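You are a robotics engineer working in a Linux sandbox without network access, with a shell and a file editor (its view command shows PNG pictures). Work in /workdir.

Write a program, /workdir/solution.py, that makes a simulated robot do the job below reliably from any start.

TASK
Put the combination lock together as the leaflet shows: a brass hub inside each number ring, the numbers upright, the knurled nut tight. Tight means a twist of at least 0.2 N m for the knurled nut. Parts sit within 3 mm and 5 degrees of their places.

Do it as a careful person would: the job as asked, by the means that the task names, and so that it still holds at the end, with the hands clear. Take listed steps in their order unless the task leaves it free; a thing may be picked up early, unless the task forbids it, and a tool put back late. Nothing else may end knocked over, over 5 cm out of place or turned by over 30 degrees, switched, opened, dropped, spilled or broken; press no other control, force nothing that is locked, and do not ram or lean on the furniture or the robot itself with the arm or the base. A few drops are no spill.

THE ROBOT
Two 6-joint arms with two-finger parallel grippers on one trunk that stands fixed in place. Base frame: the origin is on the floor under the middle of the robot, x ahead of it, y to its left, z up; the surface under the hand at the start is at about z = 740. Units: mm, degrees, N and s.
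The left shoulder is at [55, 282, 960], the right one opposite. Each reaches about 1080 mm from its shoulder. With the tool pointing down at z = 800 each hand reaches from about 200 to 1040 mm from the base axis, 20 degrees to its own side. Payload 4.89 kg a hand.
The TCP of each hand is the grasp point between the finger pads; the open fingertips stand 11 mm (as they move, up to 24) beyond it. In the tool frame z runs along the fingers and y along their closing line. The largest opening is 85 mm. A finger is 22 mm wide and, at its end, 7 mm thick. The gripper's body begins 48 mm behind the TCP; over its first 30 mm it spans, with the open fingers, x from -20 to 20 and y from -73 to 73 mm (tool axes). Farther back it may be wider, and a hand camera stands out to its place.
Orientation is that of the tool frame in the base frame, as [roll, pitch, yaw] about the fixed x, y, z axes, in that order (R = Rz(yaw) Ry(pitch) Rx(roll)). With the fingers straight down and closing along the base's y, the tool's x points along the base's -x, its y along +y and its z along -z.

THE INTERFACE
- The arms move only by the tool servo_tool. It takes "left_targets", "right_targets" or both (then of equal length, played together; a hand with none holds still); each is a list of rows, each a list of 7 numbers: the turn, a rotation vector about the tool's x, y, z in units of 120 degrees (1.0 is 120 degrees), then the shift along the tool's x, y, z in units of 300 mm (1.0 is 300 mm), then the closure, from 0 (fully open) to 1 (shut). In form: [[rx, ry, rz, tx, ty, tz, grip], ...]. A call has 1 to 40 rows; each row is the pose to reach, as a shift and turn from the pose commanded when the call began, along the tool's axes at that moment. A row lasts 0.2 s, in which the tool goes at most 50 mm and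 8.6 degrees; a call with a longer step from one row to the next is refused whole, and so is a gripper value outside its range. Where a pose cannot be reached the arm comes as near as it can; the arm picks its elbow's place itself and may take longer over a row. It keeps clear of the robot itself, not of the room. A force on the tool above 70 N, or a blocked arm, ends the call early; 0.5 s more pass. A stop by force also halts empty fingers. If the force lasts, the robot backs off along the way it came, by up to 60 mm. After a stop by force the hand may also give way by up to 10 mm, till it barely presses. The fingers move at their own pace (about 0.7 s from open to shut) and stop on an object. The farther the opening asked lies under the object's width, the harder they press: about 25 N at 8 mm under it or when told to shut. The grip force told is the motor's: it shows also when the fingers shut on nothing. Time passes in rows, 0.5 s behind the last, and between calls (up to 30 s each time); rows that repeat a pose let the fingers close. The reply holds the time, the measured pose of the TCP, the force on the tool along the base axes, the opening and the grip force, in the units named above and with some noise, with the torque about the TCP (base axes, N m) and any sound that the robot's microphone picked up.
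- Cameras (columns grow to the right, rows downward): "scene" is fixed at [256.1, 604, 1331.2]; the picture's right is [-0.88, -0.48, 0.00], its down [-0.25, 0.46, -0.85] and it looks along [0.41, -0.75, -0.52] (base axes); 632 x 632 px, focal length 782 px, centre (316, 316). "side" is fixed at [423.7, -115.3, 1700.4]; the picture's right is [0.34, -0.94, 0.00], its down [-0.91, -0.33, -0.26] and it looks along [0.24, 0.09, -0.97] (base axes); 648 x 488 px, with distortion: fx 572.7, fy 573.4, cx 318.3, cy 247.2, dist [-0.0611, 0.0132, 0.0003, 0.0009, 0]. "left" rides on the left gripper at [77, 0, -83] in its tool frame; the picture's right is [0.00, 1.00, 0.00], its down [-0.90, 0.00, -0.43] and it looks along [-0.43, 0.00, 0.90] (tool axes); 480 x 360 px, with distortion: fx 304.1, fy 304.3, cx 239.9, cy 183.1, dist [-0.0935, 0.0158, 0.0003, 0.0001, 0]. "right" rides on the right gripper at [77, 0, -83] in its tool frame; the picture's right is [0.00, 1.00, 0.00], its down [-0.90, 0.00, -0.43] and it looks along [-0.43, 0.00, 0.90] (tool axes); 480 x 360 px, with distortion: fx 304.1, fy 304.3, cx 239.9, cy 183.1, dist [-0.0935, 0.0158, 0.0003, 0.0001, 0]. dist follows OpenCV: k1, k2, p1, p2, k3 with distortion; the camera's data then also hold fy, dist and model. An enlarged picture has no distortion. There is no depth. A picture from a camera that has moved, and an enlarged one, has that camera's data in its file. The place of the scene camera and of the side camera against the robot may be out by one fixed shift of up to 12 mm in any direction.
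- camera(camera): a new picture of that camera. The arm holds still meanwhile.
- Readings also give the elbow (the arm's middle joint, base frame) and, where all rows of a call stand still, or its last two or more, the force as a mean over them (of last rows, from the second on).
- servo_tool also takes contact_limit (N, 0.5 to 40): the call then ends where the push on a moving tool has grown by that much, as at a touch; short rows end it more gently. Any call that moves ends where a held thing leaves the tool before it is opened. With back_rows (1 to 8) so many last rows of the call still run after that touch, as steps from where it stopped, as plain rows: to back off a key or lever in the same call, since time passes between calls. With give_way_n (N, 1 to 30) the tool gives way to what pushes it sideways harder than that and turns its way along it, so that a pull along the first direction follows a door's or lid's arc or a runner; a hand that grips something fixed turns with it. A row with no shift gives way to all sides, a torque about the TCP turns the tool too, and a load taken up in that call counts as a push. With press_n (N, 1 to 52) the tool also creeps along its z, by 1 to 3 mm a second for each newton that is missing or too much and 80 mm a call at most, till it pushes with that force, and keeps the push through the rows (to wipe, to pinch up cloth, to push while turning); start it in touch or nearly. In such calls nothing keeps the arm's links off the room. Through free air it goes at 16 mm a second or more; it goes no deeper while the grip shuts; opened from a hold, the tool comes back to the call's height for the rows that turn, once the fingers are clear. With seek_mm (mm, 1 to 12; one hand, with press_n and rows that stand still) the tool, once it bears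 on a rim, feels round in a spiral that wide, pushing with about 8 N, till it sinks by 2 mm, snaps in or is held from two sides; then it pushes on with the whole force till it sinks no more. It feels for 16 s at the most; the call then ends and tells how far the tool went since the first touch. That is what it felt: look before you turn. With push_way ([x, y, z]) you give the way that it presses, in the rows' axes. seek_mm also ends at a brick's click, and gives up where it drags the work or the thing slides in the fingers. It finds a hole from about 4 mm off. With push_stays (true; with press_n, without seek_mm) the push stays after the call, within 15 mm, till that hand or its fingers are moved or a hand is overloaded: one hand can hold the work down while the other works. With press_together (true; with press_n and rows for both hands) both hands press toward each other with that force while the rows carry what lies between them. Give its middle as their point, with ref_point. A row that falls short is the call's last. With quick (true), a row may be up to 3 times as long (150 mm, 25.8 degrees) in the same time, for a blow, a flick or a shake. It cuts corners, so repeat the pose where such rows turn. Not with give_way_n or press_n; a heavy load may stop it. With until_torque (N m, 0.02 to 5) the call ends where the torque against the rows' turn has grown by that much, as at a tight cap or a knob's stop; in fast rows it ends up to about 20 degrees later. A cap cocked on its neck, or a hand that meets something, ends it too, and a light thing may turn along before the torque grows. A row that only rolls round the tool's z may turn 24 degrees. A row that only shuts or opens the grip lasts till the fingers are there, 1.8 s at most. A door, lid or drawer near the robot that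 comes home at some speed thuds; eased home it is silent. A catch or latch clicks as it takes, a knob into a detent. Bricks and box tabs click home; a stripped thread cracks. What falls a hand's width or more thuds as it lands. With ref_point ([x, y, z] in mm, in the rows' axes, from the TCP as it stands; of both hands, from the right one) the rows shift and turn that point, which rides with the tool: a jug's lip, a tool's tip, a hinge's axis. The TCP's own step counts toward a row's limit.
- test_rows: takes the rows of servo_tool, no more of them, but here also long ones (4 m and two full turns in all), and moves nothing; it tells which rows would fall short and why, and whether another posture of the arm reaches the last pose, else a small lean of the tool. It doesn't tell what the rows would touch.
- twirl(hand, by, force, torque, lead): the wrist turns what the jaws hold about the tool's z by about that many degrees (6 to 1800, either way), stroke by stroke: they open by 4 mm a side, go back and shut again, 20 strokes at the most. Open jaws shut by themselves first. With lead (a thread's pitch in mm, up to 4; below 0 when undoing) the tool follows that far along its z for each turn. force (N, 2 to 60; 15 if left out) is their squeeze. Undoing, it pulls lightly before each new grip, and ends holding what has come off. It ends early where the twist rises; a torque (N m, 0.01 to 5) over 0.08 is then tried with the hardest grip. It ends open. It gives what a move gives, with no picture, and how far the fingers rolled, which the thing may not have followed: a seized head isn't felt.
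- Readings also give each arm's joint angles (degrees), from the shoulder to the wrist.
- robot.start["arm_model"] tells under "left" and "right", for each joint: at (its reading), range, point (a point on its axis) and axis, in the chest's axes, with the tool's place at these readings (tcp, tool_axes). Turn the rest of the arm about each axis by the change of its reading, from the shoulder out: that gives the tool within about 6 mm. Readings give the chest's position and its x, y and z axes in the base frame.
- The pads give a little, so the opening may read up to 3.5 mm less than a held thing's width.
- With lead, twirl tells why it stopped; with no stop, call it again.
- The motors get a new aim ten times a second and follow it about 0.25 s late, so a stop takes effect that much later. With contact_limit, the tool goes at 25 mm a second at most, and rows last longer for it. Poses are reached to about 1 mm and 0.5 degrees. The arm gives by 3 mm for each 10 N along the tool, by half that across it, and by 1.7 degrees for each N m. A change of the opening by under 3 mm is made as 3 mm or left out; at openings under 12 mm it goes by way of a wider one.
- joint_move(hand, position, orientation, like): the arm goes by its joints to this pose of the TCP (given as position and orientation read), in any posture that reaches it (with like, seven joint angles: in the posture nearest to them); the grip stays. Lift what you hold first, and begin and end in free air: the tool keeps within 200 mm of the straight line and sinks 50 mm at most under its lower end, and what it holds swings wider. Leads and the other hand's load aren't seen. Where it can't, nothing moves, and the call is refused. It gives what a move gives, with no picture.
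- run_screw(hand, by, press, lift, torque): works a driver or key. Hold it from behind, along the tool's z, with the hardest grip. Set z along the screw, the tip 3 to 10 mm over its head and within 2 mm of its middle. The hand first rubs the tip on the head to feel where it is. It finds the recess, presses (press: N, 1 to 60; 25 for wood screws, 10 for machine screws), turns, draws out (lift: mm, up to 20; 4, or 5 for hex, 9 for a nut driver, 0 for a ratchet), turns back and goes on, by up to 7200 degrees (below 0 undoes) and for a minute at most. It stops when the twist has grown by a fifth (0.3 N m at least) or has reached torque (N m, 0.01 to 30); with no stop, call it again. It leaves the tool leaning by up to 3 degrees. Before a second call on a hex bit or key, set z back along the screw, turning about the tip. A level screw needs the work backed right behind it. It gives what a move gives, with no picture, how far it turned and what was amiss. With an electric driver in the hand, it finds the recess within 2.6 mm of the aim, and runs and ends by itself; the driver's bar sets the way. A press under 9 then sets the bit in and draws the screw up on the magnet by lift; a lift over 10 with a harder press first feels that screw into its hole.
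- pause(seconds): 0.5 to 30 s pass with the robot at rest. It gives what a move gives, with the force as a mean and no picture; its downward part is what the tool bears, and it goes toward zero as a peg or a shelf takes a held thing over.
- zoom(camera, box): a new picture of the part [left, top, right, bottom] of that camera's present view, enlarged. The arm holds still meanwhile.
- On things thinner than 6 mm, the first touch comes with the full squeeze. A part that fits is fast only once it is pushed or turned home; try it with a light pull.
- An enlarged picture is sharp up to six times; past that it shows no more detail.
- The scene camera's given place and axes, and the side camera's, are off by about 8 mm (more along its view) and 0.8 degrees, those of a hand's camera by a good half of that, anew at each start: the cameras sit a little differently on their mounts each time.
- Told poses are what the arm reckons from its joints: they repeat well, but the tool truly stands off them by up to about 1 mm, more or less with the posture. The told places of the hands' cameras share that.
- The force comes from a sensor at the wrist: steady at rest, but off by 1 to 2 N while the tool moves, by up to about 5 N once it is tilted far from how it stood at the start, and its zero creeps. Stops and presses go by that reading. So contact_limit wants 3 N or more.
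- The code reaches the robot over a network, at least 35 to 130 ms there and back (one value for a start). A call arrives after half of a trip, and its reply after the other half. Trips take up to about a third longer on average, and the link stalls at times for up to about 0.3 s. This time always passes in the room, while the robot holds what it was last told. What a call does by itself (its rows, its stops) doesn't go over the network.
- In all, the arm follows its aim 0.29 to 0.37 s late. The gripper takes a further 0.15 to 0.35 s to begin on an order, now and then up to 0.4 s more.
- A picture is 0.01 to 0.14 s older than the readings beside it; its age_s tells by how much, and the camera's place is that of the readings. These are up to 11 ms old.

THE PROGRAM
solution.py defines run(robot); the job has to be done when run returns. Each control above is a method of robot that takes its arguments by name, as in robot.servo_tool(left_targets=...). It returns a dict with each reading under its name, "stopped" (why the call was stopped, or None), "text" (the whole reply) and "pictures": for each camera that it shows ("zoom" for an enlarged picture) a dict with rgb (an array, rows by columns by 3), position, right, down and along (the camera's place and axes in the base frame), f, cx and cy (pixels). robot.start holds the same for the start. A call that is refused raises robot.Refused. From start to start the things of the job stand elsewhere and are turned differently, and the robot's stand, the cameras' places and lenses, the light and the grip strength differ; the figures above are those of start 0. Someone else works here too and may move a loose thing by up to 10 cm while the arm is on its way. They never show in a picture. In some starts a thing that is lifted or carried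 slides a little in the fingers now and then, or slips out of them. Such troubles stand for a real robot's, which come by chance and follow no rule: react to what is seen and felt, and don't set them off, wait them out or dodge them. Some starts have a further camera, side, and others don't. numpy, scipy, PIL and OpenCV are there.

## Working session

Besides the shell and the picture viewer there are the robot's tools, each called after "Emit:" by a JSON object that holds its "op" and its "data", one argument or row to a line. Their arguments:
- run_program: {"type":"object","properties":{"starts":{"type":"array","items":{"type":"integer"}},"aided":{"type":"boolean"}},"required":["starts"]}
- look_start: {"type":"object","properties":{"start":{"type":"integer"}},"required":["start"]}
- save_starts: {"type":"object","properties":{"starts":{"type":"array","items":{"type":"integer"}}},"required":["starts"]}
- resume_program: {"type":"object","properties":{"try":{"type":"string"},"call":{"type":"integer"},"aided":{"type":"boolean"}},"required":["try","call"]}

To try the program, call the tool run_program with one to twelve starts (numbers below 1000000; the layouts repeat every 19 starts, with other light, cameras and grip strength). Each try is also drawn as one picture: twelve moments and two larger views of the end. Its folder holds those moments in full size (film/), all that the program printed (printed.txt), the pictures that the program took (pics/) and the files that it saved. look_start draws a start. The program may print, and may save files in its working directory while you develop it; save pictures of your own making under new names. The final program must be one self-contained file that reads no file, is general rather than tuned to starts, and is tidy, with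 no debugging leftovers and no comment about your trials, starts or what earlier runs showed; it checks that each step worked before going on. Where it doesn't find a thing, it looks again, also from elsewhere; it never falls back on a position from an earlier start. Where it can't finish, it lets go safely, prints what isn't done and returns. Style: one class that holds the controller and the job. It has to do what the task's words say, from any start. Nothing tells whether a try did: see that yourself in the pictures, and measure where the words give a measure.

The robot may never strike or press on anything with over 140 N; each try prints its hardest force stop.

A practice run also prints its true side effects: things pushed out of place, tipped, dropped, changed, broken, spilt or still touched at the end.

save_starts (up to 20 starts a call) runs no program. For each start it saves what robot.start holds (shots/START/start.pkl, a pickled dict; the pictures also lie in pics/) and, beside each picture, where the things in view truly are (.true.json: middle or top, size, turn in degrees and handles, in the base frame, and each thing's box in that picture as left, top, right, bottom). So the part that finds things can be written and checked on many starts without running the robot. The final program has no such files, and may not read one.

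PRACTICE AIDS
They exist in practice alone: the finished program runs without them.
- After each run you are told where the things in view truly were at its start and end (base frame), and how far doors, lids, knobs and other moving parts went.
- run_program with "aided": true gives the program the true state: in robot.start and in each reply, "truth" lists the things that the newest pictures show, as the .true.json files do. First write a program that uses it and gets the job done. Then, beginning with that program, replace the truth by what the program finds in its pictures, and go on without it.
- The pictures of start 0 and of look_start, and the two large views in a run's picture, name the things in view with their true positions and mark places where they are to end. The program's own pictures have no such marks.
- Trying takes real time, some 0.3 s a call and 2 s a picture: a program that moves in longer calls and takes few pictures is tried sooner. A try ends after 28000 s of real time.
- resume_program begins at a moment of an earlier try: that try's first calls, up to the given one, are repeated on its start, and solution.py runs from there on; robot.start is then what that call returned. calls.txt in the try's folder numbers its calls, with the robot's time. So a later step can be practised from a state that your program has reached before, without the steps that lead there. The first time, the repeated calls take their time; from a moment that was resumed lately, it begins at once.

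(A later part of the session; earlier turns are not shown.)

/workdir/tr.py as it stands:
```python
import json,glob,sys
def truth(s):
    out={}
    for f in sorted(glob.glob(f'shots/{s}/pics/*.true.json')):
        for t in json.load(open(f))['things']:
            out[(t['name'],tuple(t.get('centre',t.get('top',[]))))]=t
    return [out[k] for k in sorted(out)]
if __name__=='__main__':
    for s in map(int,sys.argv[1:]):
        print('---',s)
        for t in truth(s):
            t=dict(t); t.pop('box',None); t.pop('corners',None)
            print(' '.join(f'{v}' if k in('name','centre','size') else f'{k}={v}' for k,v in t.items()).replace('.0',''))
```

```bash
cd /workdir && python3 - <<'E'
from tr import truth
import pickle
for s in range(19):
    T=truth(s)
    d=pickle.load(open(f'shots/{s}/start.pkl','rb'))
    b=[t for t in T if t['name']=='lock barrel'][0]
    bd=[t for t in T if t['name']=='lock board'][0]
    lf=([t for t in T if t['name']=='lock leaflet']+[dict(centre=None,yaw=None)])[0]
    print(s,'barrel',b['centre'],b['yaw'],'board',bd['centre'],bd['yaw'],'leaf',lf['centre'],lf['yaw'],'L',d['left_position'],'R',d['right_position'],list(d['pictures']))
    print('     ',str([(t['name'].split()[-1][0:2],int(t['centre'][0]-bd['centre'][0]),int(t['centre'][1]-bd['centre'][1]),int(t['centre'][2]))+((t['tilt'],) if t.get('tilt') else ()) for t in T if t['name'] in('brass hub','number ring','end collar','knurled nut','thrust washer')]).replace("'","").replace(", "," "), set(t['name'] for t in T)-{'brass hub','number ring','end collar','knurled nut','thrust washer','lock barrel','lock board','lock leaflet','yellow t-shirt'})
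E
```

```text
0 barrel [665.0, -20.0, 808.0] -90.0 board [650.0, -20.0, 757.0] -90.0 leaf [935.0, -48.0, 873.0] -90.0 L [626.5, 265.8, 1100.9] R [634.1, -260.1, 1031.8] ['scene', 'right', 'left', 'side']
      [(hu 52 -51 754) (hu 62 -137 754) (hu 155 1 745) (hu 158 71 745) (co -92 171 755) (nu -202 -72 747) (ri -5 205 754) (ri 35 99 754) (ri 132 187 751 19) (ri 144 -117 745) (wa -80 75 759)] set()
1 barrel [615.0, -20.0, 808.0] -90.0 board [600.0, -20.0, 757.0] -90.0 leaf [884.0, -20.0, 873.0] -90.0 L [655.7, 232.0, 1032.9] R [565.7, -239.6, 1049.5] ['scene', 'right', 'left', 'side']
      [(hu 59 -65 754) (hu 80 21 754) (hu 84 145 754) (hu 147 91 745) (co -74 226 755) (nu -56 -144 756) (ri -32 -73 754) (ri 46 87 754) (ri 137 -6 750 16) (ri 149 153 745) (wa -80 75 759)] set()
2 barrel [665.0, 130.0, 808.0] -90.0 board [650.0, 130.0, 757.0] -90.0 leaf [924.0, 105.0, 873.0] -93.0 L [525.6, 403.5, 1034.4] R [649.8, -184.5, 1025.9] ['scene', 'right', 'left', 'side']
      [(hu -37 58 754) (hu -26 -147 754) (hu 66 -55 754) (hu 108 -88 754) (co -196 -40 746) (nu -192 123 747) (ri -14 201 754) (ri 38 133 754) (ri 89 54 754) (ri 128 229 752 23) (wa -80 75 759)] set()
3 barrel [615.0, 130.0, 808.0] -90.0 board [600.0, 130.0, 757.0] -90.0 leaf [884.0, 130.0, 873.0] -90.0 L [631.8, 326.0, 1085.4] R [537.8, -158.2, 1015.3] ['scene', 'right', 'left', 'side']
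      [(hu 5 -226 754) (hu 22 -186 754) (hu 106 -18 754) (hu 146 -205 745) (co -75 -27 755) (nu -166 -45 747) (ri 6 177 754) (ri 39 113 754) (ri 123 99 754 32) (ri 125 -145 753 26) (wa -80 75 759)] set()
4 barrel [715.0, 130.0, 808.0] -90.0 board [700.0, 130.0, 757.0] -90.0 leaf None None L [591.7, 387.1, 1118.2] R [556.5, -67.0, 1087.6] ['scene', 'right', 'left', 'side']
      [(hu 22 66 754) (hu 30 -164 754) (hu 56 -66 754) (hu 154 186 745) (co -84 -248 755) (nu -185 155 747) (ri -21 225 754) (ri 99 -123 754) (ri 104 43 754) (ri 143 -21 745) (wa -80 75 759)] set()
5 barrel [665.0, -20.0, 808.0] -90.0 board [650.0, -20.0, 757.0] -90.0 leaf None None L [534.7, 166.3, 1049.3] R [576.4, -289.8, 1034.2] ['scene', 'right', 'left', 'side']
      [(hu -3 57 754) (hu 45 105 754) (hu 64 -128 754) (hu 132 -125 745) (co -163 -64 746) (nu -160 155 747) (ri -25 -103 754) (ri 45 194 754) (ri 55 -57 754) (ri 96 58 754) (wa -80 75 759)] set()
6 barrel [715.0, 30.0, 808.0] -90.0 board [700.0, 30.0, 757.0] -90.0 leaf None None L [633.7, 301.5, 1065.6] R [567.0, -230.8, 1098.6] ['scene', 'right', 'left', 'side']
      [(hu -38 -175 754) (hu 42 70 754) (hu 147 -43 745) (hu 148 110 745) (co -90 251 755) (nu -204 30 747) (ri -3 135 754) (ri 86 -10 754) (ri 100 203 754) (ri 116 57 754) (wa -80 75 759)] set()
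7 barrel [765.0, 30.0, 808.0] -90.0 board [750.0, 30.0, 757.0] -90.0 leaf None None L [622.2, 192.8, 1105.2] R [529.4, -185.2, 1048.7] ['scene', 'right', 'left', 'side']
      [(hu 73 41 754) (hu 117 -182 754) (hu 129 -111 750 37) (hu 150 -36 745) (co -185 -182 746) (nu -223 -82 747) (ri -39 196 754) (ri -13 99 754) (ri 40 -63 754) (ri 72 107 754) (wa -80 75 759)] set()
8 barrel [665.0, 30.0, 808.0] -90.0 board [650.0, 30.0, 757.0] -90.0 leaf None None L [597.1, 243.3, 1098.5] R [671.1, -332.0, 1069.6] ['scene', 'right', 'left', 'side']
      [(hu -11 -152 754) (hu 52 165 754) (hu 73 67 754) (hu 153 -166 745) (co -192 20 746) (nu -88 -254 756) (ri -37 175 754) (ri 30 -85 754) (ri 111 -73 754) (ri 128 169 751 24) (wa -80 75 759)] set()
9 barrel [615.0, 80.0, 808.0] -90.0 board [600.0, 80.0, 757.0] -90.0 leaf [867.0, 164.0, 873.0] -91.0 L [656.3, 393.8, 1014.1] R [554.3, -83.8, 1117.7] ['scene', 'right', 'left', 'side']
      [(hu 10 138 754) (hu 66 -55 754) (hu 108 -65 754) (hu 127 103 750 53) (co -226 -60 746) (nu -83 -84 756) (ri -30 -88 754) (ri -6 225 754) (ri 95 196 754) (ri 118 43 754) (wa -80 75 759)] set()
10 barrel [615.0, 80.0, 808.0] -90.0 board [600.0, 80.0, 757.0] -90.0 leaf None None L [524.5, 198.5, 1073.6] R [556.3, -241.9, 1020.8] ['scene', 'right', 'left', 'side']
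      [(hu -27 75 754) (hu 14 -221 754) (hu 27 -173 754) (hu 100 -208 754) (co -175 27 746) (nu -126 -218 753 41) (ri -39 183 754) (ri 96 -95 754) (ri 125 64 753 27) (ri 147 121 745) (wa -80 75 759)] set()
11 barrel [615.0, 80.0, 808.0] -90.0 board [600.0, 80.0, 757.0] -90.0 leaf [884.0, 80.0, 873.0] -90.0 L [535.5, 273.1, 1017.6] R [540.4, -149.0, 1098.1] ['scene', 'right', 'left', 'side']
      [(hu -40 -160 754) (hu -25 121 754) (hu 91 -202 754) (hu 94 5 754) (co -180 0 746) (nu -84 -237 756) (ri -11 182 754) (ri 111 200 754) (ri 140 -55 745) (ri 150 61 745) (wa -80 75 759)] set()
12 barrel [665.0, -20.0, 808.0] -90.0 board [650.0, -20.0, 757.0] -90.0 leaf [934.0, -20.0, 873.0] -90.0 L [599.4, 165.8, 1089.4] R [634.7, -278.9, 1009.8] ['scene', 'right', 'left', 'side']
      [(hu -35 -49 754) (hu 32 111 754) (hu 109 -106 754) (hu 142 -35 745) (co -154 -209 746) (nu -195 -68 747) (ri -12 64 754) (ri 100 18 754) (ri 131 129 751 20) (ri 145 227 745) (wa -80 75 759)] set()Traceback (most recent call last):
  File "<stdin>", line 7, in <module>
IndexError: list index out of range
```

```bash
cd /workdir && python3 - <<'E'
from tr import truth
import pickle
for s in range(13,19):
    T=truth(s)
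    d=pickle.load(open(f'shots/{s}/start.pkl','rb'))
    g=lambda n:([t for t in T if t['name']==n]+[dict(centre=None,yaw=None)])[0]
    b=g('lock barrel');bd=g('lock board');lf=g('lock leaflet')
    c=[b['centre'][0]-15,b['centre'][1]]
    print(s,'barrel',b['centre'],b['yaw'],'board',bd['centre'],bd['yaw'],'leaf',lf['centre'],lf['yaw'],'L',d['left_position'],'R',d['right_position'],list(d['pictures']))
    print('     ',str([(t['name'].split()[-1][0:2],int(t['centre'][0]-c[0]),int(t['centre'][1]-c[1]),int(t['centre'][2]))+((t['tilt'],) if t.get('tilt') else ()) for t in T if t['name'] in('brass hub','number ring','end collar','knurled nut','thrust washer')]).replace("'","").replace(", "," "), set(t['name'] for t in T)-{'brass hub','number ring','end collar','knurled nut','thrust washer','lock barrel','lock board','lock leaflet','yellow t-shirt'})
import json
print([ (k,v) for k,v in json.load(open('shots/0/pics/000_scene.true.json')).items() if k!='things'])
E
cat > solution.py <<'E'
import numpy as np
from scipy.spatial.transform import Rotation as Rot
def run(robot):
    r=robot.zoom(camera='scene',box=[355,30,632,307]); print(r['text']); print({k:v for k,v in r['pictures']['zoom'].items() if k!='rgb'}, r['pictures']['zoom']['rgb'].shape)
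    robot.zoom(camera='scene',box=[355,170,600,415])
    robot.zoom(camera='scene',box=[305,290,410,395])
    robot.zoom(camera='scene',box=[230,200,335,305])
    r=robot.camera(camera='left'); print(r['text'])
    r=robot.zoom(camera='left',box=[200,100,280,160]);print({k:v for k,v in r['pictures']['zoom'].items() if k!='rgb'}, r['pictures']['zoom']['rgb'].shape)
    r=robot.zoom(camera='left',box=[0,0,480,360]);print({k:v for k,v in r['pictures']['zoom'].items() if k!='rgb'}, r['pictures']['zoom']['rgb'].shape)
    r=robot.zoom(camera='left',box=[100,100,200,200]);print({k:v for k,v in r['pictures']['zoom'].items() if k!='rgb'}, r['pictures']['zoom']['rgb'].shape)
    r=robot.servo_tool(left_targets=[[0,0,0,0,0,0.05,0]]); print(r)
E
```

```text
13 barrel [615.0, 30.0, 808.0] -90.0 board None None leaf [875.0, 78.0, 873.0] -90.0 L [629.5, 245.1, 1106.6] R [666.5, -430.7, 1030.4] ['scene', 'right', 'left', 'side']
      [(hu 2 -172 754) (hu 23 -216 754) (hu 109 -46 754) (hu 128 -226 750 48) (co -62 194 755) (nu -64 -68 756) (ri 26 79 754) (ri 87 22 754) (ri 107 171 754) (ri 134 98 750 18) (wa -80 75 759)] {'scrap tray', 'new gear'}
14 barrel [665.0, 130.0, 808.0] -90.0 board [650.0, 130.0, 757.0] -90.0 leaf [921.0, 168.0, 873.0] -91.0 L [618.1, 373.2, 1064.6] R [534.5, -170.0, 1074.6] ['scene', 'right', 'left', 'side']
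      [(hu 81 -70 754) (hu 106 -229 754) (hu 130 54 749 31) (hu 142 -21 745) (co -133 -47 751 18) (nu -174 57 747) (ri -28 -70 754) (ri -17 228 754) (ri 41 88 754) (ri 77 151 754) (wa -80 75 759)] set()
15 barrel [665.0, 130.0, 808.0] -90.0 board [650.0, 130.0, 757.0] -90.0 leaf [934.0, 130.0, 873.0] -90.0 L [608.6, 281.8, 1020.7] R [546.6, -127.9, 1074.5] ['scene', 'right', 'left', 'side']
      [(hu 0 -224 754) (hu 33 -59 754) (hu 74 -116 754) (hu 113 -164 754) (co -203 -64 746) (nu -92 150 756) (ri 26 62 754) (ri 63 188 754) (ri 93 -51 754) (ri 148 85 745) (wa -80 75 759)] set()
16 barrel [614.0, 80.0, 808.0] -90.0 board [600.0, 80.0, 757.0] -90.0 leaf [872.0, 83.0, 873.0] -92.0 L [637.9, 323.7, 1108.5] R [645.8, -304.6, 1087.6] ['scene', 'right', 'left', 'side']
      [(hu -18 -224 754) (hu 34 -203 754) (hu 114 -28 754) (hu 141 -128 745) (co -182 76 746) (nu -40 -162 756) (ri -31 184 754) (ri -28 54 754) (ri 42 95 754) (ri 50 212 754) (wa -79 75 759)] set()
17 barrel [615.0, 30.0, 808.0] -90.0 board [600.0, 30.0, 757.0] -90.0 leaf [884.0, 30.0, 873.0] -90.0 L [605.8, 246.5, 1103.5] R [598.6, -303.6, 1036.3] ['scene', 'right', 'left', 'side']
      [(hu 67 -74 754) (hu 132 -158 750 90) (hu 139 -104 745) (hu 145 22 745) (co -174 160 746) (nu -164 -31 747) (ri -2 -55 754) (ri 62 69 754) (ri 117 73 754) (ri 148 138 745) (wa -80 75 759)] set()
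18 barrel [665.0, 30.0, 808.0] -90.0 board [650.0, 30.0, 757.0] -90.0 leaf None None L [601.5, 293.9, 1018.9] R [527.9, -189.0, 1118.6] ['scene', 'right', 'left', 'side']
      [(hu -36 121 754) (hu 69 -184 754) (hu 97 -78 754) (hu 154 -193 745) (co -99 -256 755) (nu -166 -126 747) (ri 20 59 754) (ri 31 158 754) (ri 117 46 754) (ri 127 183 752 24) (wa -80 75 759)] set()
[('time_s', 0.0)]
```

Emit:
{"op": "run_program", "data": {
  "starts": [2],
  "aided": true
}}

```text
start 2: the program ran to its end; ended at 2 s after 9 calls; force stops 0; side effects: none; picture: runs/002_start2/film.png
truly, at the start (base frame, mm): brass hub middle [758.0, 42.0, 754.0], turned -80.0 degrees; number ring middle [636.0, 331.0, 754.0], turned -178.0 degrees; brass hub middle [613.0, 188.0, 754.0], turned 33.0 degrees; number ring middle [778.0, 359.0, 752.0], turned -20.0 degrees; brass hub middle [624.0, -17.0, 754.0], turned 64.0 degrees; number ring middle [688.0, 263.0, 754.0], turned 30.0 degrees; brass hub middle [716.0, 75.0, 754.0], turned -54.0 degrees; number ring middle [739.0, 184.0, 754.0], turned 94.0 degrees; thrust washer middle [570.0, 205.0, 759.0], turned -90.0 degrees; end collar middle [454.0, 90.0, 746.0], turned 16.0 degrees; knurled nut middle [458.0, 253.0, 747.0], turned -168.0 degrees; yellow t-shirt middle [723.0, -321.0, 772.0], its own corners (two of the hem, then the upper outer ends) [[644.0, -325.0, 741.0], [716.0, -317.0, 741.0], [772.0, -419.0, 741.0], [668.0, -244.0, 741.0]], the middle of its top edge [807.0, -343.0, 745.0], 20% lying open; lock barrel middle [665.0, 130.0, 808.0], turned -90.0 degrees; lock board middle [650.0, 130.0, 757.0], turned -90.0 degrees; lock leaflet middle [924.0, 105.0, 873.0], turned -93.0 degrees
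truly, at the end (base frame, mm): brass hub middle [758.0, 42.0, 754.0], turned -80.0 degrees; number ring middle [636.0, 331.0, 754.0], turned -178.0 degrees; brass hub middle [613.0, 188.0, 754.0], turned 33.0 degrees; number ring middle [778.0, 359.0, 752.0], turned -20.0 degrees; brass hub middle [624.0, -17.0, 754.0], turned 64.0 degrees; number ring middle [688.0, 263.0, 754.0], turned 30.0 degrees; brass hub middle [716.0, 75.0, 754.0], turned -54.0 degrees; number ring middle [739.0, 184.0, 754.0], turned 94.0 degrees; thrust washer middle [570.0, 205.0, 759.0], turned -90.0 degrees; end collar middle [454.0, 90.0, 746.0], turned 16.0 degrees; knurled nut middle [458.0, 253.0, 747.0], turned -168.0 degrees; yellow t-shirt middle [723.0, -321.0, 772.0], its own corners (two of the hem, then the upper outer ends) [[644.0, -325.0, 741.0], [716.0, -317.0, 741.0], [772.0, -419.0, 741.0], [668.0, -244.0, 741.0]], the middle of its top edge [807.0, -343.0, 745.0], 20% lying open; lock barrel middle [665.0, 130.0, 808.0], turned -90.0 degrees; lock board middle [650.0, 130.0, 757.0], turned -90.0 degrees; lock leaflet middle [924.0, 105.0, 873.0], turned -93.0 degrees
w a turn about the tool's z of": [160.0, -190.0], 'chest position': [0.1, -0.1, 960.2], 'chest axes': [[1.0, 0.0, 0.0], [0.0, 1.0, 0.0], [0.0, 0.0, 1.0]], 'truth': [{'name': 'brass hub', 'centre': [758.0, 42.0, 754.0], 'size': [21.0, 21.0, 11.0], 'yaw': -80.0, 'tilt': 0, 'foot_top_z': [749.0, 760.0]}, {'name': 'number ring', 'centre': [636.0, 331.0, 754.0], 'size': [36.0, 36.0, 11.0], 'yaw': -178.0, 'tilt': 0, 'foot_top_z': [749.0, 760.0]}, {'name': 'brass hub', 'centre': [613.0, 188.0, 754.0], 'size': [21.0, 21.0, 11.0], 'yaw': 33.0, 'tilt': 0, 'foot_top_z': [749.0, 760.0]}, {'name': 'number ring', 'centre':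 [778.0, 359.0, 752.0], 'size': [36.0, 36.0, 11.0], 'yaw': -20.0, 'tilt': 23, 'foot_top_z': [737.0, 766.0]}, {'name': 'brass hub', 'centre': [624.0, -17.0, 754.0], 'size': [21.0, 21.0, 11.0], 'yaw': 64.0, 'tilt': 0, 'foot_top_z': [749.0, 760.0]}, {'name': 'number ring', 'centre': [688.0, 263.0, 754.0], 'size': [36.0, 36.0, 11.0], 'yaw': 30.0, 'tilt': 0, 'foot_top_z': [749.0, 760.0]}, {'name': 'brass hub', 'centre': [716.0, 75.0, 754.0], 'size': [21.0, 21.0, 11.0], 'yaw': -54.0, 'tilt': 0, 'foot_top_z': [749.0, 760.0]}, {'name': 'number ring', 'centre': [739.0, 184.0, 754.0], 'size': [36.0, 36.0, 11.0], 'yaw': 94.0, 'tilt': 0, 'foot_top_z': [749.0, 760.0]}, {'name': 'thrust washer', 'centre': [570.0, 205.0, 759.0], 'size': [33.0, 33.0, 2.0], 'yaw': -90.0, 'tilt': 0, 'foot_top_z': [758.0, 760.0]}, {'name': 'end collar', 'centre': [454.0, 90.0, 746.0], 'size': [36.0, 36.0, 12.0], 'yaw': 16.0, 'tilt': 0, 'foot_top_z': [740.0, 752.0]}, {'name': 'knurled nut', 'centre': [458.0, 253.0, 747.0], 'size': [28.0, 28.0, 14.0], 'yaw': -168.0, 'tilt': 0, 'foot_top_z': [740.0, 754.0]}, {'name': 'yellow t-shirt', 'centre': [723.0, -321.0, 772.0], 'corners': [[623.0, -269.0, 743.0], [770.0, -439.0, 748.0], [822.0, -365.0, 742.0], [652.0, -221.0, 743.0]], 'top_z': 851.0, 'own_corners': [[644.0, -325.0, 741.0], [716.0, -317.0, 741.0], [772.0, -419.0, 741.0], [668.0, -244.0, 741.0]], 'lies_open': 0.2, 'neck': [807.0, -343.0, 745.0]}, {'name': 'lock barrel', 'centre': [665.0, 130.0, 808.0], 'size': [36.0, 65.0, 118.0], 'yaw': -90.0, 'tilt': 0, 'foot_top_z': [749.0, 867.0]}, {'name': 'lock board', 'centre': [650.0, 130.0, 757.0], 'size': [540.0, 240.0, 35.0], 'yaw': -90.0, 'tilt': 0, 'foot_top_z': [740.0, 775.0]}, {'name': 'lock leaflet', 'centre': [924.0, 105.0, 873.0], 'size': [420.0, 193.0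, 265.0], 'yaw': -93.0, 'tilt': 0, 'foot_top_z': [740.0, 1005.0]}], 'pictures': {}}
```

```bash
cd /workdir && ls runs/002_start2 runs/002_start2/pics; cut -c1-1600 runs/002_start2/printed.txt; cat runs/002_start2/calls.txt
```

```text
runs/002_start2:
calls.txt
film
film.png
pics
printed.txt
solution.py

runs/002_start2/pics:
000_left.json
000_left.png
000_right.json
000_right.png
000_scene.json
000_scene.png
000_side.json
000_side.png
001_zoom.json
001_zoom.png
002_zoom.json
002_zoom.png
003_zoom.json
003_zoom.png
004_zoom.json
004_zoom.png
005_left.json
005_left.png
006_zoom.json
006_zoom.png
007_zoom.json
007_zoom.png
008_zoom.json
008_zoom.png
2.28 times; it has an f, cx and cy of its own
{'position': array([ 238.8, -240.9, 1567.1]), 'right': array([ 0.7379, -0.6749,  0.    ]), 'down': array([-0.5308, -0.5803, -0.6176]), 'along': array([ 0.4168,  0.4558, -0.7865]), 'f': 1661.6, 'cx': -89.0, 'cy': 652.5, 'age_s': 0.092} (632, 632, 3)
taken
{'position': array([ 449.9,  403.2, 1117.6]), 'right': array([3.e-04, 1.e+00, 9.e-04]), 'down': array([ 9.031e-01, -7.000e-04,  4.295e-01]), 'along': array([ 4.295e-01,  7.000e-04, -9.031e-01]), 'f': 1796.2, 'cx': 239.3, 'cy': 494.9, 'age_s': 0.122} (358, 480, 3)
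{'position': array([ 449.9,  403.2, 1117.6]), 'right': array([3.e-04, 1.e+00, 1.e-03]), 'down': array([ 9.031e-01, -7.000e-04,  4.294e-01]), 'along': array([ 4.294e-01,  7.000e-04, -9.031e-01]), 'f': 276.2, 'cx': 239.9, 'cy': 182.6, 'age_s': 0.102} (358, 480, 3)
{'position': array([ 449.9,  403.1, 1117.5]), 'right': array([3.e-04, 1.e+00, 1.e-03]), 'down': array([ 9.032e-01, -7.000e-04,  4.294e-01]), 'along': array([ 4.294e-01,  7.000e-04, -9.032e-01]), 'f': 1061.6, 'cx': 560.8, 'cy': 298.1, 'age_s': 0.115} (358, 480, 3)
{'stopped': None, 'text': "time_s: 1.6\nleft_position: [525.8, 403.4, 1018.9]\nleft_orientation: [180.0, -0.1, -180.0]\nleft_contact_force: [0.4, 0.0, 0.3]\nleft_moment: [0.01, 0.03, -0.02]\nleft_finger_gap: 85.2\nleft_grasp_force: 0.0\nleft_joint angles: [-14.7, -3.5, 0.0, 111.8, 108.2, 90.0, -14.7]\nleft_elbow: [37.2, 407.0, 1384.0]\nright_position: [649.8, -184.5, 1025.9]\nright_orientation: [180.0, 0.0, 179.9]\nright_contact_force: [-0.2, 0.3, -0.2]\nright_moment: [-0.03, -0.03, 0.0]\nright_finger_gap: 85.2\nright_grasp_force: 0.1\nright_joint angles: [9.6, 19.3, 0.0, 84.5, 103.7, 90.0, 9.7]\nright_elbow: [197.0, -390.2, 1361.0]\nleft joints allow a turn about the tool's z of: [160.0, -190.0]\nchest position: [0.1, -0.1, 960.2]\nchest axes: [[1.0, 0.0, 0.0], [0.0, 1.0, 0.0], [0.0, 0.0, 1.0]]", 'time_s': 1.6, 'left_position': [525.8, 403.4, 1018.9], 'left_orientation': [180.0, -0.1, -180.0], 'left_contact_force': [0.4, 0.0, 0.3], 'left_moment': [0.01, 0.03, -0.02], 'left_finger_gap': 85.2, 'left_grasp_force': 0.0, 'left_joint angles': [-14.7, -3.5, 0.0, 111.8, 108.2, 90.0, -14.7], 'left_elbow': [37.2, 407.0, 1384.0], 'right_position': [649.8, -184.5, 1025.9], 'right_orientation': [180.0, 0.0, 179.9], 'right_contact_force': [-0.2, 0.3, -0.2], 'right_moment':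 [-0.03, -0.03, 0.0], 'right_finger_gap': 85.2, 'right_grasp_force': 0.1, 'right_joint angles': [9.6, 19.3, 0.0, 84.5, 103.7, 90.0, 9.7], 'right_elbow': [197.0, -390.2, 1361.0], "left joints allow a turn about the tool's z of": [160.0, -190.0], 'chest position': [0.1, -0.1, 960.2], 'chest axes': [[1.0, 0.0, 0.0], [0.0,
1 0.1 s zoom
2 0.1 s zoom
3 0.2 s zoom
4 0.3 s zoom
5 0.4 s camera
6 0.5 s zoom
7 0.6 s zoom
8 0.6 s zoom
9 1.6 s servo_tool
```

```bash
cd /workdir && python3 - <<'E'
from PIL import Image
W=Image.new('RGB',(632*2,632*2))
for i in range(4):
    W.paste(Image.open(f'runs/002_start2/pics/00{i+1}_zoom.png'),((i%2)*632,(i//2)*632))
W.save('/tmp/m.png')
E
```

```text
(no output)
```

View /tmp/m.png

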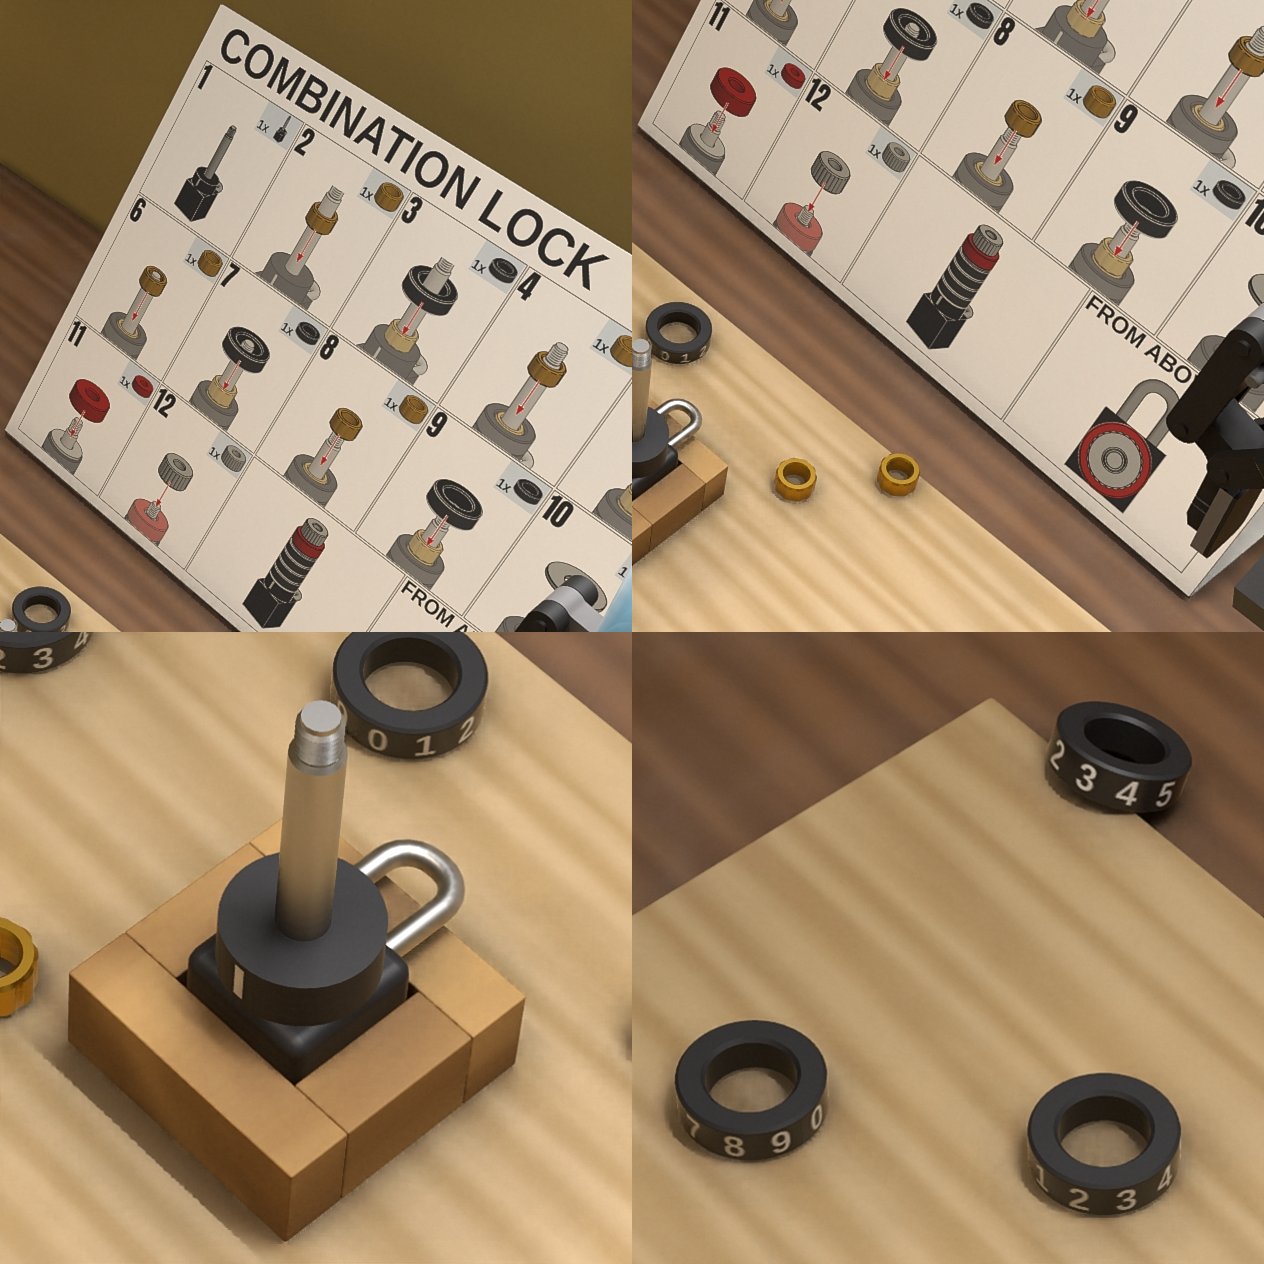

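View /workdir/runs/002_start2/film.png

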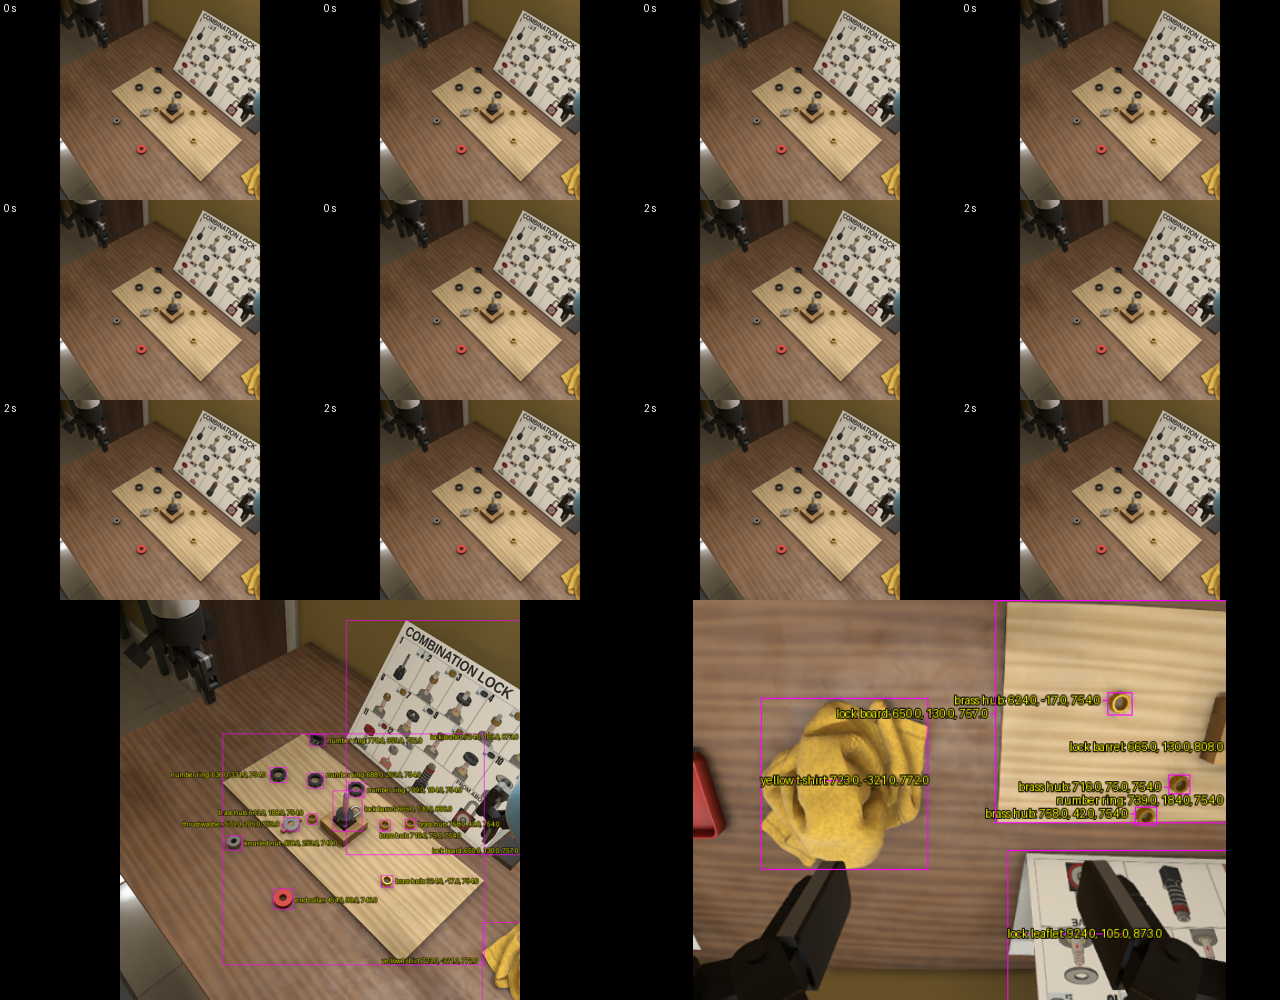

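```bash
mkdir -p /workdir/dev && cd /workdir && cat > dev/base.py <<'E'
import numpy as np, cv2, json
from scipy.spatial.transform import Rotation as Rot
np.set_printoptions(precision=2, suppress=True, linewidth=150)
def down(yaw=0, pitch=0):
    # pitch>0: fingers point away from the camera side (camera goes lower)
    return Rot.from_euler('z',yaw,degrees=True).as_matrix()@Rot.from_euler('y',-pitch,degrees=True).as_matrix()@np.diag([-1.,1,-1])
class Base:
    def __init__(s, robot):
        s.robot=robot; s.last=dict(robot.start); s.grip={'left':0.,'right':0.}; s.n=0
        s.lens={}; s.mount={}
        for c,p in robot.start['pictures'].items():
            s.lens[c]=p
    def call(s,name,**k):
        r=getattr(s.robot,name)(**k); s.last.update(r); s.n+=1; return r
    def pose(s,h):
        return np.array(s.last[h+'_position'],float), Rot.from_euler('xyz',s.last[h+'_orientation'],degrees=True).as_matrix()
    def go(s,h,pos=None,R=None,grip=None,step=45,hold=0,**kw):
        p0,R0=s.pose(h)
        pos=p0 if pos is None else np.array(pos,float); R=R0 if R is None else R
        if grip is not None: s.grip[h]=grip
        d=R0.T@(pos-p0); w=np.degrees(Rot.from_matrix(R0.T@R).as_rotvec())
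        n=int(max(1,np.ceil(np.linalg.norm(d)/step),np.ceil(np.linalg.norm(w)/8)))
        rows=[[*(w*t/120),*(d*t/300),s.grip[h]] for t in list(np.arange(1,n+1)/n)+[1]*hold]
        return s.call('servo_tool',**{h+'_targets':[[float(x) for x in r] for r in rows]},**kw)
    def rep(s,h,tag=''):
        l=s.last
        print(s.n,tag,'t',l['time_s'],l[h+'_position'],l[h+'_orientation'],'F',l[h+'_contact_force'],'M',l[h+'_moment'],'gap',l[h+'_finger_gap'],l[h+'_grasp_force'],l['stopped'],
          [x for x in l['text'].split('\n') if not x.startswith(('left','right','chest','time'))])
    def campose(s,c):
        if c in('left','right'):
            p,R=s.pose(c)
            return p+R@[77,0,-83], R@np.array([[0,1,0],[-.9026,0,-.4305],[-.4305,0,.9026]]).T
        q=s.lens[c]; return np.array(q['position']),np.array([q['right'],q['down'],q['along']]).T
    def zoom(s,c,pt,rad):
        p,R=s.campose(c); x=R.T@(np.array(pt,float)-p)
        q=s.lens.get(c) or dict(f=304.1,cx=240,cy=183,dist=[-.0935,.0158,0,0,0],rgb=np.zeros((360,480)))
        H,W=q['rgb'].shape[:2]
        u=x[:2]/x[2]; r2=u@u; k=q.get('dist',[0,0]); u=u*(1+k[0]*r2+k[1]*r2*r2)*q['f']+[q['cx'],q['cy']]
        hh=min(max(rad*q['f']/x[2],H/12),H/2); hw=hh*W/H
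        u=np.clip(u,[hw,hh],[W-hw,H-hh])
        r=s.call('zoom',camera=c,box=[float(v) for v in (u[0]-hw,u[1]-hh,u[0]+hw,u[1]+hh)])
        return r['pictures']['zoom']
    def aim(s,h,pt,dist,yaw,pitch,off=0):
        R=down(yaw,pitch); Rc=R@np.array([[0,1,0],[-.9026,0,-.4305],[-.4305,0,.9026]]).T
        dirn=Rc@[0,np.sin(np.radians(off)),np.cos(np.radians(off))]
        return np.array(pt)-dist*dirn-R@[77,0,-83],R
E
cat dev/base.py > solution.py; cat >> solution.py <<'E'
def run(robot):
    b=Base(robot); h='left'
    T=robot.start['truth']
    S=np.array([650,130,867.])
    b.go('right',[500,-400,1100])
    b.go(h,[560,200,1000],down()); b.rep(h)
    for yaw,pitch in[(0,0),(60,0),(-60,0),(0,30),(0,55),(0,-20)]:
        p,R=b.aim(h,S+[0,0,0],190,yaw,pitch,-10); b.go(h,p,R,hold=2); print(p); b.rep(h)
        b.zoom(h,S-[0,0,5],10); b.zoom(h,S-[0,0,50],60)
    b.go(h,[560,200,1000],down())
    for nm,pt in [('hub',[613,188,754]),('ring',[688,263,754]),('washer',[570,205,759]),('collar',[454,90,746]),('nut',[458,253,747])]:
        for yaw,pitch in[(-60,0),(-60,25)]:
            p,R=b.aim(h,pt,200,yaw,pitch,0); 
            b.go(h,[p[0],p[1],930],R); b.go(h,p,R,hold=2); print(nm,p); b.rep(h)
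            b.zoom(h,pt,20)
            b.go(h,[p[0],p[1],930],R)
    b.zoom('scene',b.pose(h)[0]+[0,0,80],150)
    b.zoom('side',b.pose(h)[0]+[0,0,80],150)
E
```

```text
(no output)
```

Emit:
{"op": "run_program", "data": {
  "starts": [2],
  "aided": true
}}

```text
start 2: the program ran to its end; ended at 71 s after 63 calls; force stops 0; side effects: none; picture: runs/003_start2/film.png
truly, at the start (base frame, mm): brass hub middle [758.0, 42.0, 754.0], turned -80.0 degrees; number ring middle [636.0, 331.0, 754.0], turned -178.0 degrees; brass hub middle [613.0, 188.0, 754.0], turned 33.0 degrees; number ring middle [778.0, 359.0, 752.0], turned -20.0 degrees; brass hub middle [624.0, -17.0, 754.0], turned 64.0 degrees; number ring middle [688.0, 263.0, 754.0], turned 30.0 degrees; brass hub middle [716.0, 75.0, 754.0], turned -54.0 degrees; number ring middle [739.0, 184.0, 754.0], turned 94.0 degrees; thrust washer middle [570.0, 205.0, 759.0], turned -90.0 degrees; end collar middle [454.0, 90.0, 746.0], turned 16.0 degrees; knurled nut middle [458.0, 253.0, 747.0], turned -168.0 degrees; yellow t-shirt middle [723.0, -321.0, 772.0], its own corners (two of the hem, then the upper outer ends) [[644.0, -325.0, 741.0], [716.0, -317.0, 741.0], [772.0, -419.0, 741.0], [668.0, -244.0, 741.0]], the middle of its top edge [807.0, -343.0, 745.0], 20% lying open; lock barrel middle [665.0, 130.0, 808.0], turned -90.0 degrees; lock board middle [650.0, 130.0, 757.0], turned -90.0 degrees; lock leaflet middle [924.0, 105.0, 873.0], turned -93.0 degrees
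truly, at the end (base frame, mm): brass hub middle [758.0, 42.0, 754.0], turned -80.0 degrees; number ring middle [636.0, 331.0, 754.0], turned -178.0 degrees; brass hub middle [613.0, 188.0, 754.0], turned 33.0 degrees; number ring middle [778.0, 359.0, 752.0], turned -20.0 degrees; brass hub middle [624.0, -17.0, 754.0], turned 64.0 degrees; number ring middle [688.0, 263.0, 754.0], turned 30.0 degrees; brass hub middle [716.0, 75.0, 754.0], turned -54.0 degrees; number ring middle [739.0, 184.0, 754.0], turned 94.0 degrees; thrust washer middle [570.0, 205.0, 759.0], turned -90.0 degrees; end collar middle [454.0, 90.0, 746.0], turned 16.0 degrees; knurled nut middle [458.0, 253.0, 747.0], turned -168.0 degrees; lock barrel middle [665.0, 130.0, 808.0], turned -90.0 degrees; lock board middle [650.0, 130.0, 757.0], turned -90.0 degrees; yellow t-shirt middle [723.0, -321.0, 772.0], its own corners (two of the hem, then the upper outer ends) [[644.0, -325.0, 741.0], [716.0, -317.0, 741.0], [772.0, -419.0, 741.0], [668.0, -244.0, 741.0]], the middle of its top edge [807.0, -343.0, 745.0], 20% lying open; new gear middle [590.0, -600.0, 767.0], turned -90.0 degrees
2  t 4.0 [559.6, 200.3, 999.6] [179.8, -0.1, -180.0] F [0.1, -0.4, -0.1] M [0.04, 0.03, -0.01] gap 85.2 0.1 None []
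[676.23 130.   967.09]
3  t 6.0 [676.7, 129.5, 967.7] [-179.9, 0.1, -180.0] F [-0.2, -0.2, 0.1] M [0.03, -0.02, -0.01] gap 85.2 0.0 None []
[663.11 152.71 967.09]
6  t 8.9 [662.8, 153.3, 967.3] [-179.8, 0.0, -120.2] F [0.5, -0.8, 0.0] M [0.13, 0.04, 0.01] gap 85.2 0.2 None []
[663.11 107.29 967.09]
9  t 13.2 [663.5, 106.6, 967.1] [-179.9, 0.0, 120.1] F [0.1, 0.3, 0.0] M [-0.04, 0.02, -0.01] gap 85.2 0.1 None []
[622.67 130.   966.8 ]
12  t 16.4 [622.6, 130.2, 966.8] [-179.8, 29.9, -180.0] F [-0.4, -0.1, -2.5] M [0.02, -0.3, -0.02] gap 85.2 0.1 None []
[583.05 130.   945.89]
15  t 18.6 [582.9, 130.0, 945.7] [179.8, 55.0, -180.0] F [-1.3, 0.6, -3.6] M [-0.05, -0.62, -0.11] gap 85.2 0.1 None []
[708.88 130.   952.09]
18  t 21.9 [709.0, 129.8, 952.4] [180.0, -20.0, 180.0] F [1.1, 0.5, 1.9] M [-0.06, 0.09, 0.06] gap 85.2 0.1 None []
hub [608.45 195.88 851.52]
23  t 27.6 [608.9, 195.1, 851.5] [179.8, 0.2, 120.1] F [-0.2, -0.3, 0.1] M [0.04, -0.03, 0.0] gap 85.2 0.0 None []
hub [588.27 230.83 838.54]
27  t 32.2 [588.5, 230.1, 838.6] [-179.9, 25.0, 119.8] F [-1.0, -1.1, -0.3] M [0.14, -0.18, 0.11] gap 85.2 0.0 None []
ring [683.45 270.88 851.52]
31  t 36.9 [683.5, 271.9, 851.5] [180.0, 0.1, 119.8] F [0.4, 0.3, 0.2] M [-0.01, 0.05, 0.0] gap 85.2 0.0 None []
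ring [663.27 305.83 838.54]
35  t 41.5 [662.4, 305.6, 838.2] [-180.0, 25.1, 120.2] F [-1.3, -1.2, -0.2] M [0.16, -0.2, 0.13] gap 85.2 0.0 None []
washer [565.45 212.88 856.52]
39  t 46.1 [565.0, 212.7, 856.3] [-180.0, 0.1, 120.3] F [0.4, -0.2, -0.2] M [0.03, 0.05, 0.01] gap 85.2 0.1 None []
washer [545.27 247.83 843.54]
43  t 50.6 [544.6, 247.4, 843.2] [-179.7, 24.9, 120.5] F [-0.8, -1.3, 0.1] M [0.18, -0.14, 0.1] gap 85.2 0.0 None []
collar [449.45  97.88 843.52]
47  t 55.0 [449.4, 97.4, 843.7] [-179.4, 0.1, 120.0] F [0.0, -0.1, 0.2] M [0.03, 0.0, 0.0] gap 85.2 0.0 None []
collar [429.27 132.83 830.54]
51  t 59.6 [429.3, 133.2, 830.0] [179.8, 24.9, 120.1] F [-1.1, -1.2, -0.2] M [0.15, -0.19, 0.11] gap 85.2 0.0 None []
nut [453.45 260.88 844.52]
55  t 64.3 [453.7, 261.8, 844.6] [180.0, 0.0, 120.0] F [0.2, -0.4, 0.4] M [0.06, 0.02, 0.0] gap 85.2 0.0 None []
nut [433.27 295.83 831.54]
59  t 68.9 [432.0, 295.5, 832.2] [-179.9, 25.0, 120.0] F [-1.1, -0.8, -0.4] M [0.07, -0.2, 0.1] gap 85.2 0.0 None []
```

```bash
cd /workdir && cat > dev/mont.py <<'E'
import sys,glob
from PIL import Image, ImageDraw
def mont(files,cols=4,w=480,h=360,out='/tmp/m.png'):
    rows=(len(files)+cols-1)//cols
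    W=Image.new('RGB',(w*cols,h*rows))
    for i,f in enumerate(files):
        im=Image.open(f).convert('RGB') if isinstance(f,str) else Image.fromarray(f)
        k=min(w/im.width,h/im.height)
        if abs(k-1)>.01: im=im.resize((int(im.width*k),int(im.height*k)),Image.LANCZOS)
        if isinstance(f,str): ImageDraw.Draw(im).text((2,2),f.split('/')[-1][:-4],fill=(255,255,0))
        W.paste(im,((i%cols)*w,(i//cols)*h))
    W.save(out)
if __name__=='__main__':
    mont(sys.argv[3:],int(sys.argv[1]),int(sys.argv[2]),int(sys.argv[2])*3//4)
E
python3 dev/mont.py 4 480 $(ls runs/003_start2/pics/*zoom.png | head -12); cp /tmp/m.png /tmp/m1.png; python3 dev/mont.py 4 480 $(ls runs/003_start2/pics/*zoom.png | tail -12)
```

```text
(no output)
```

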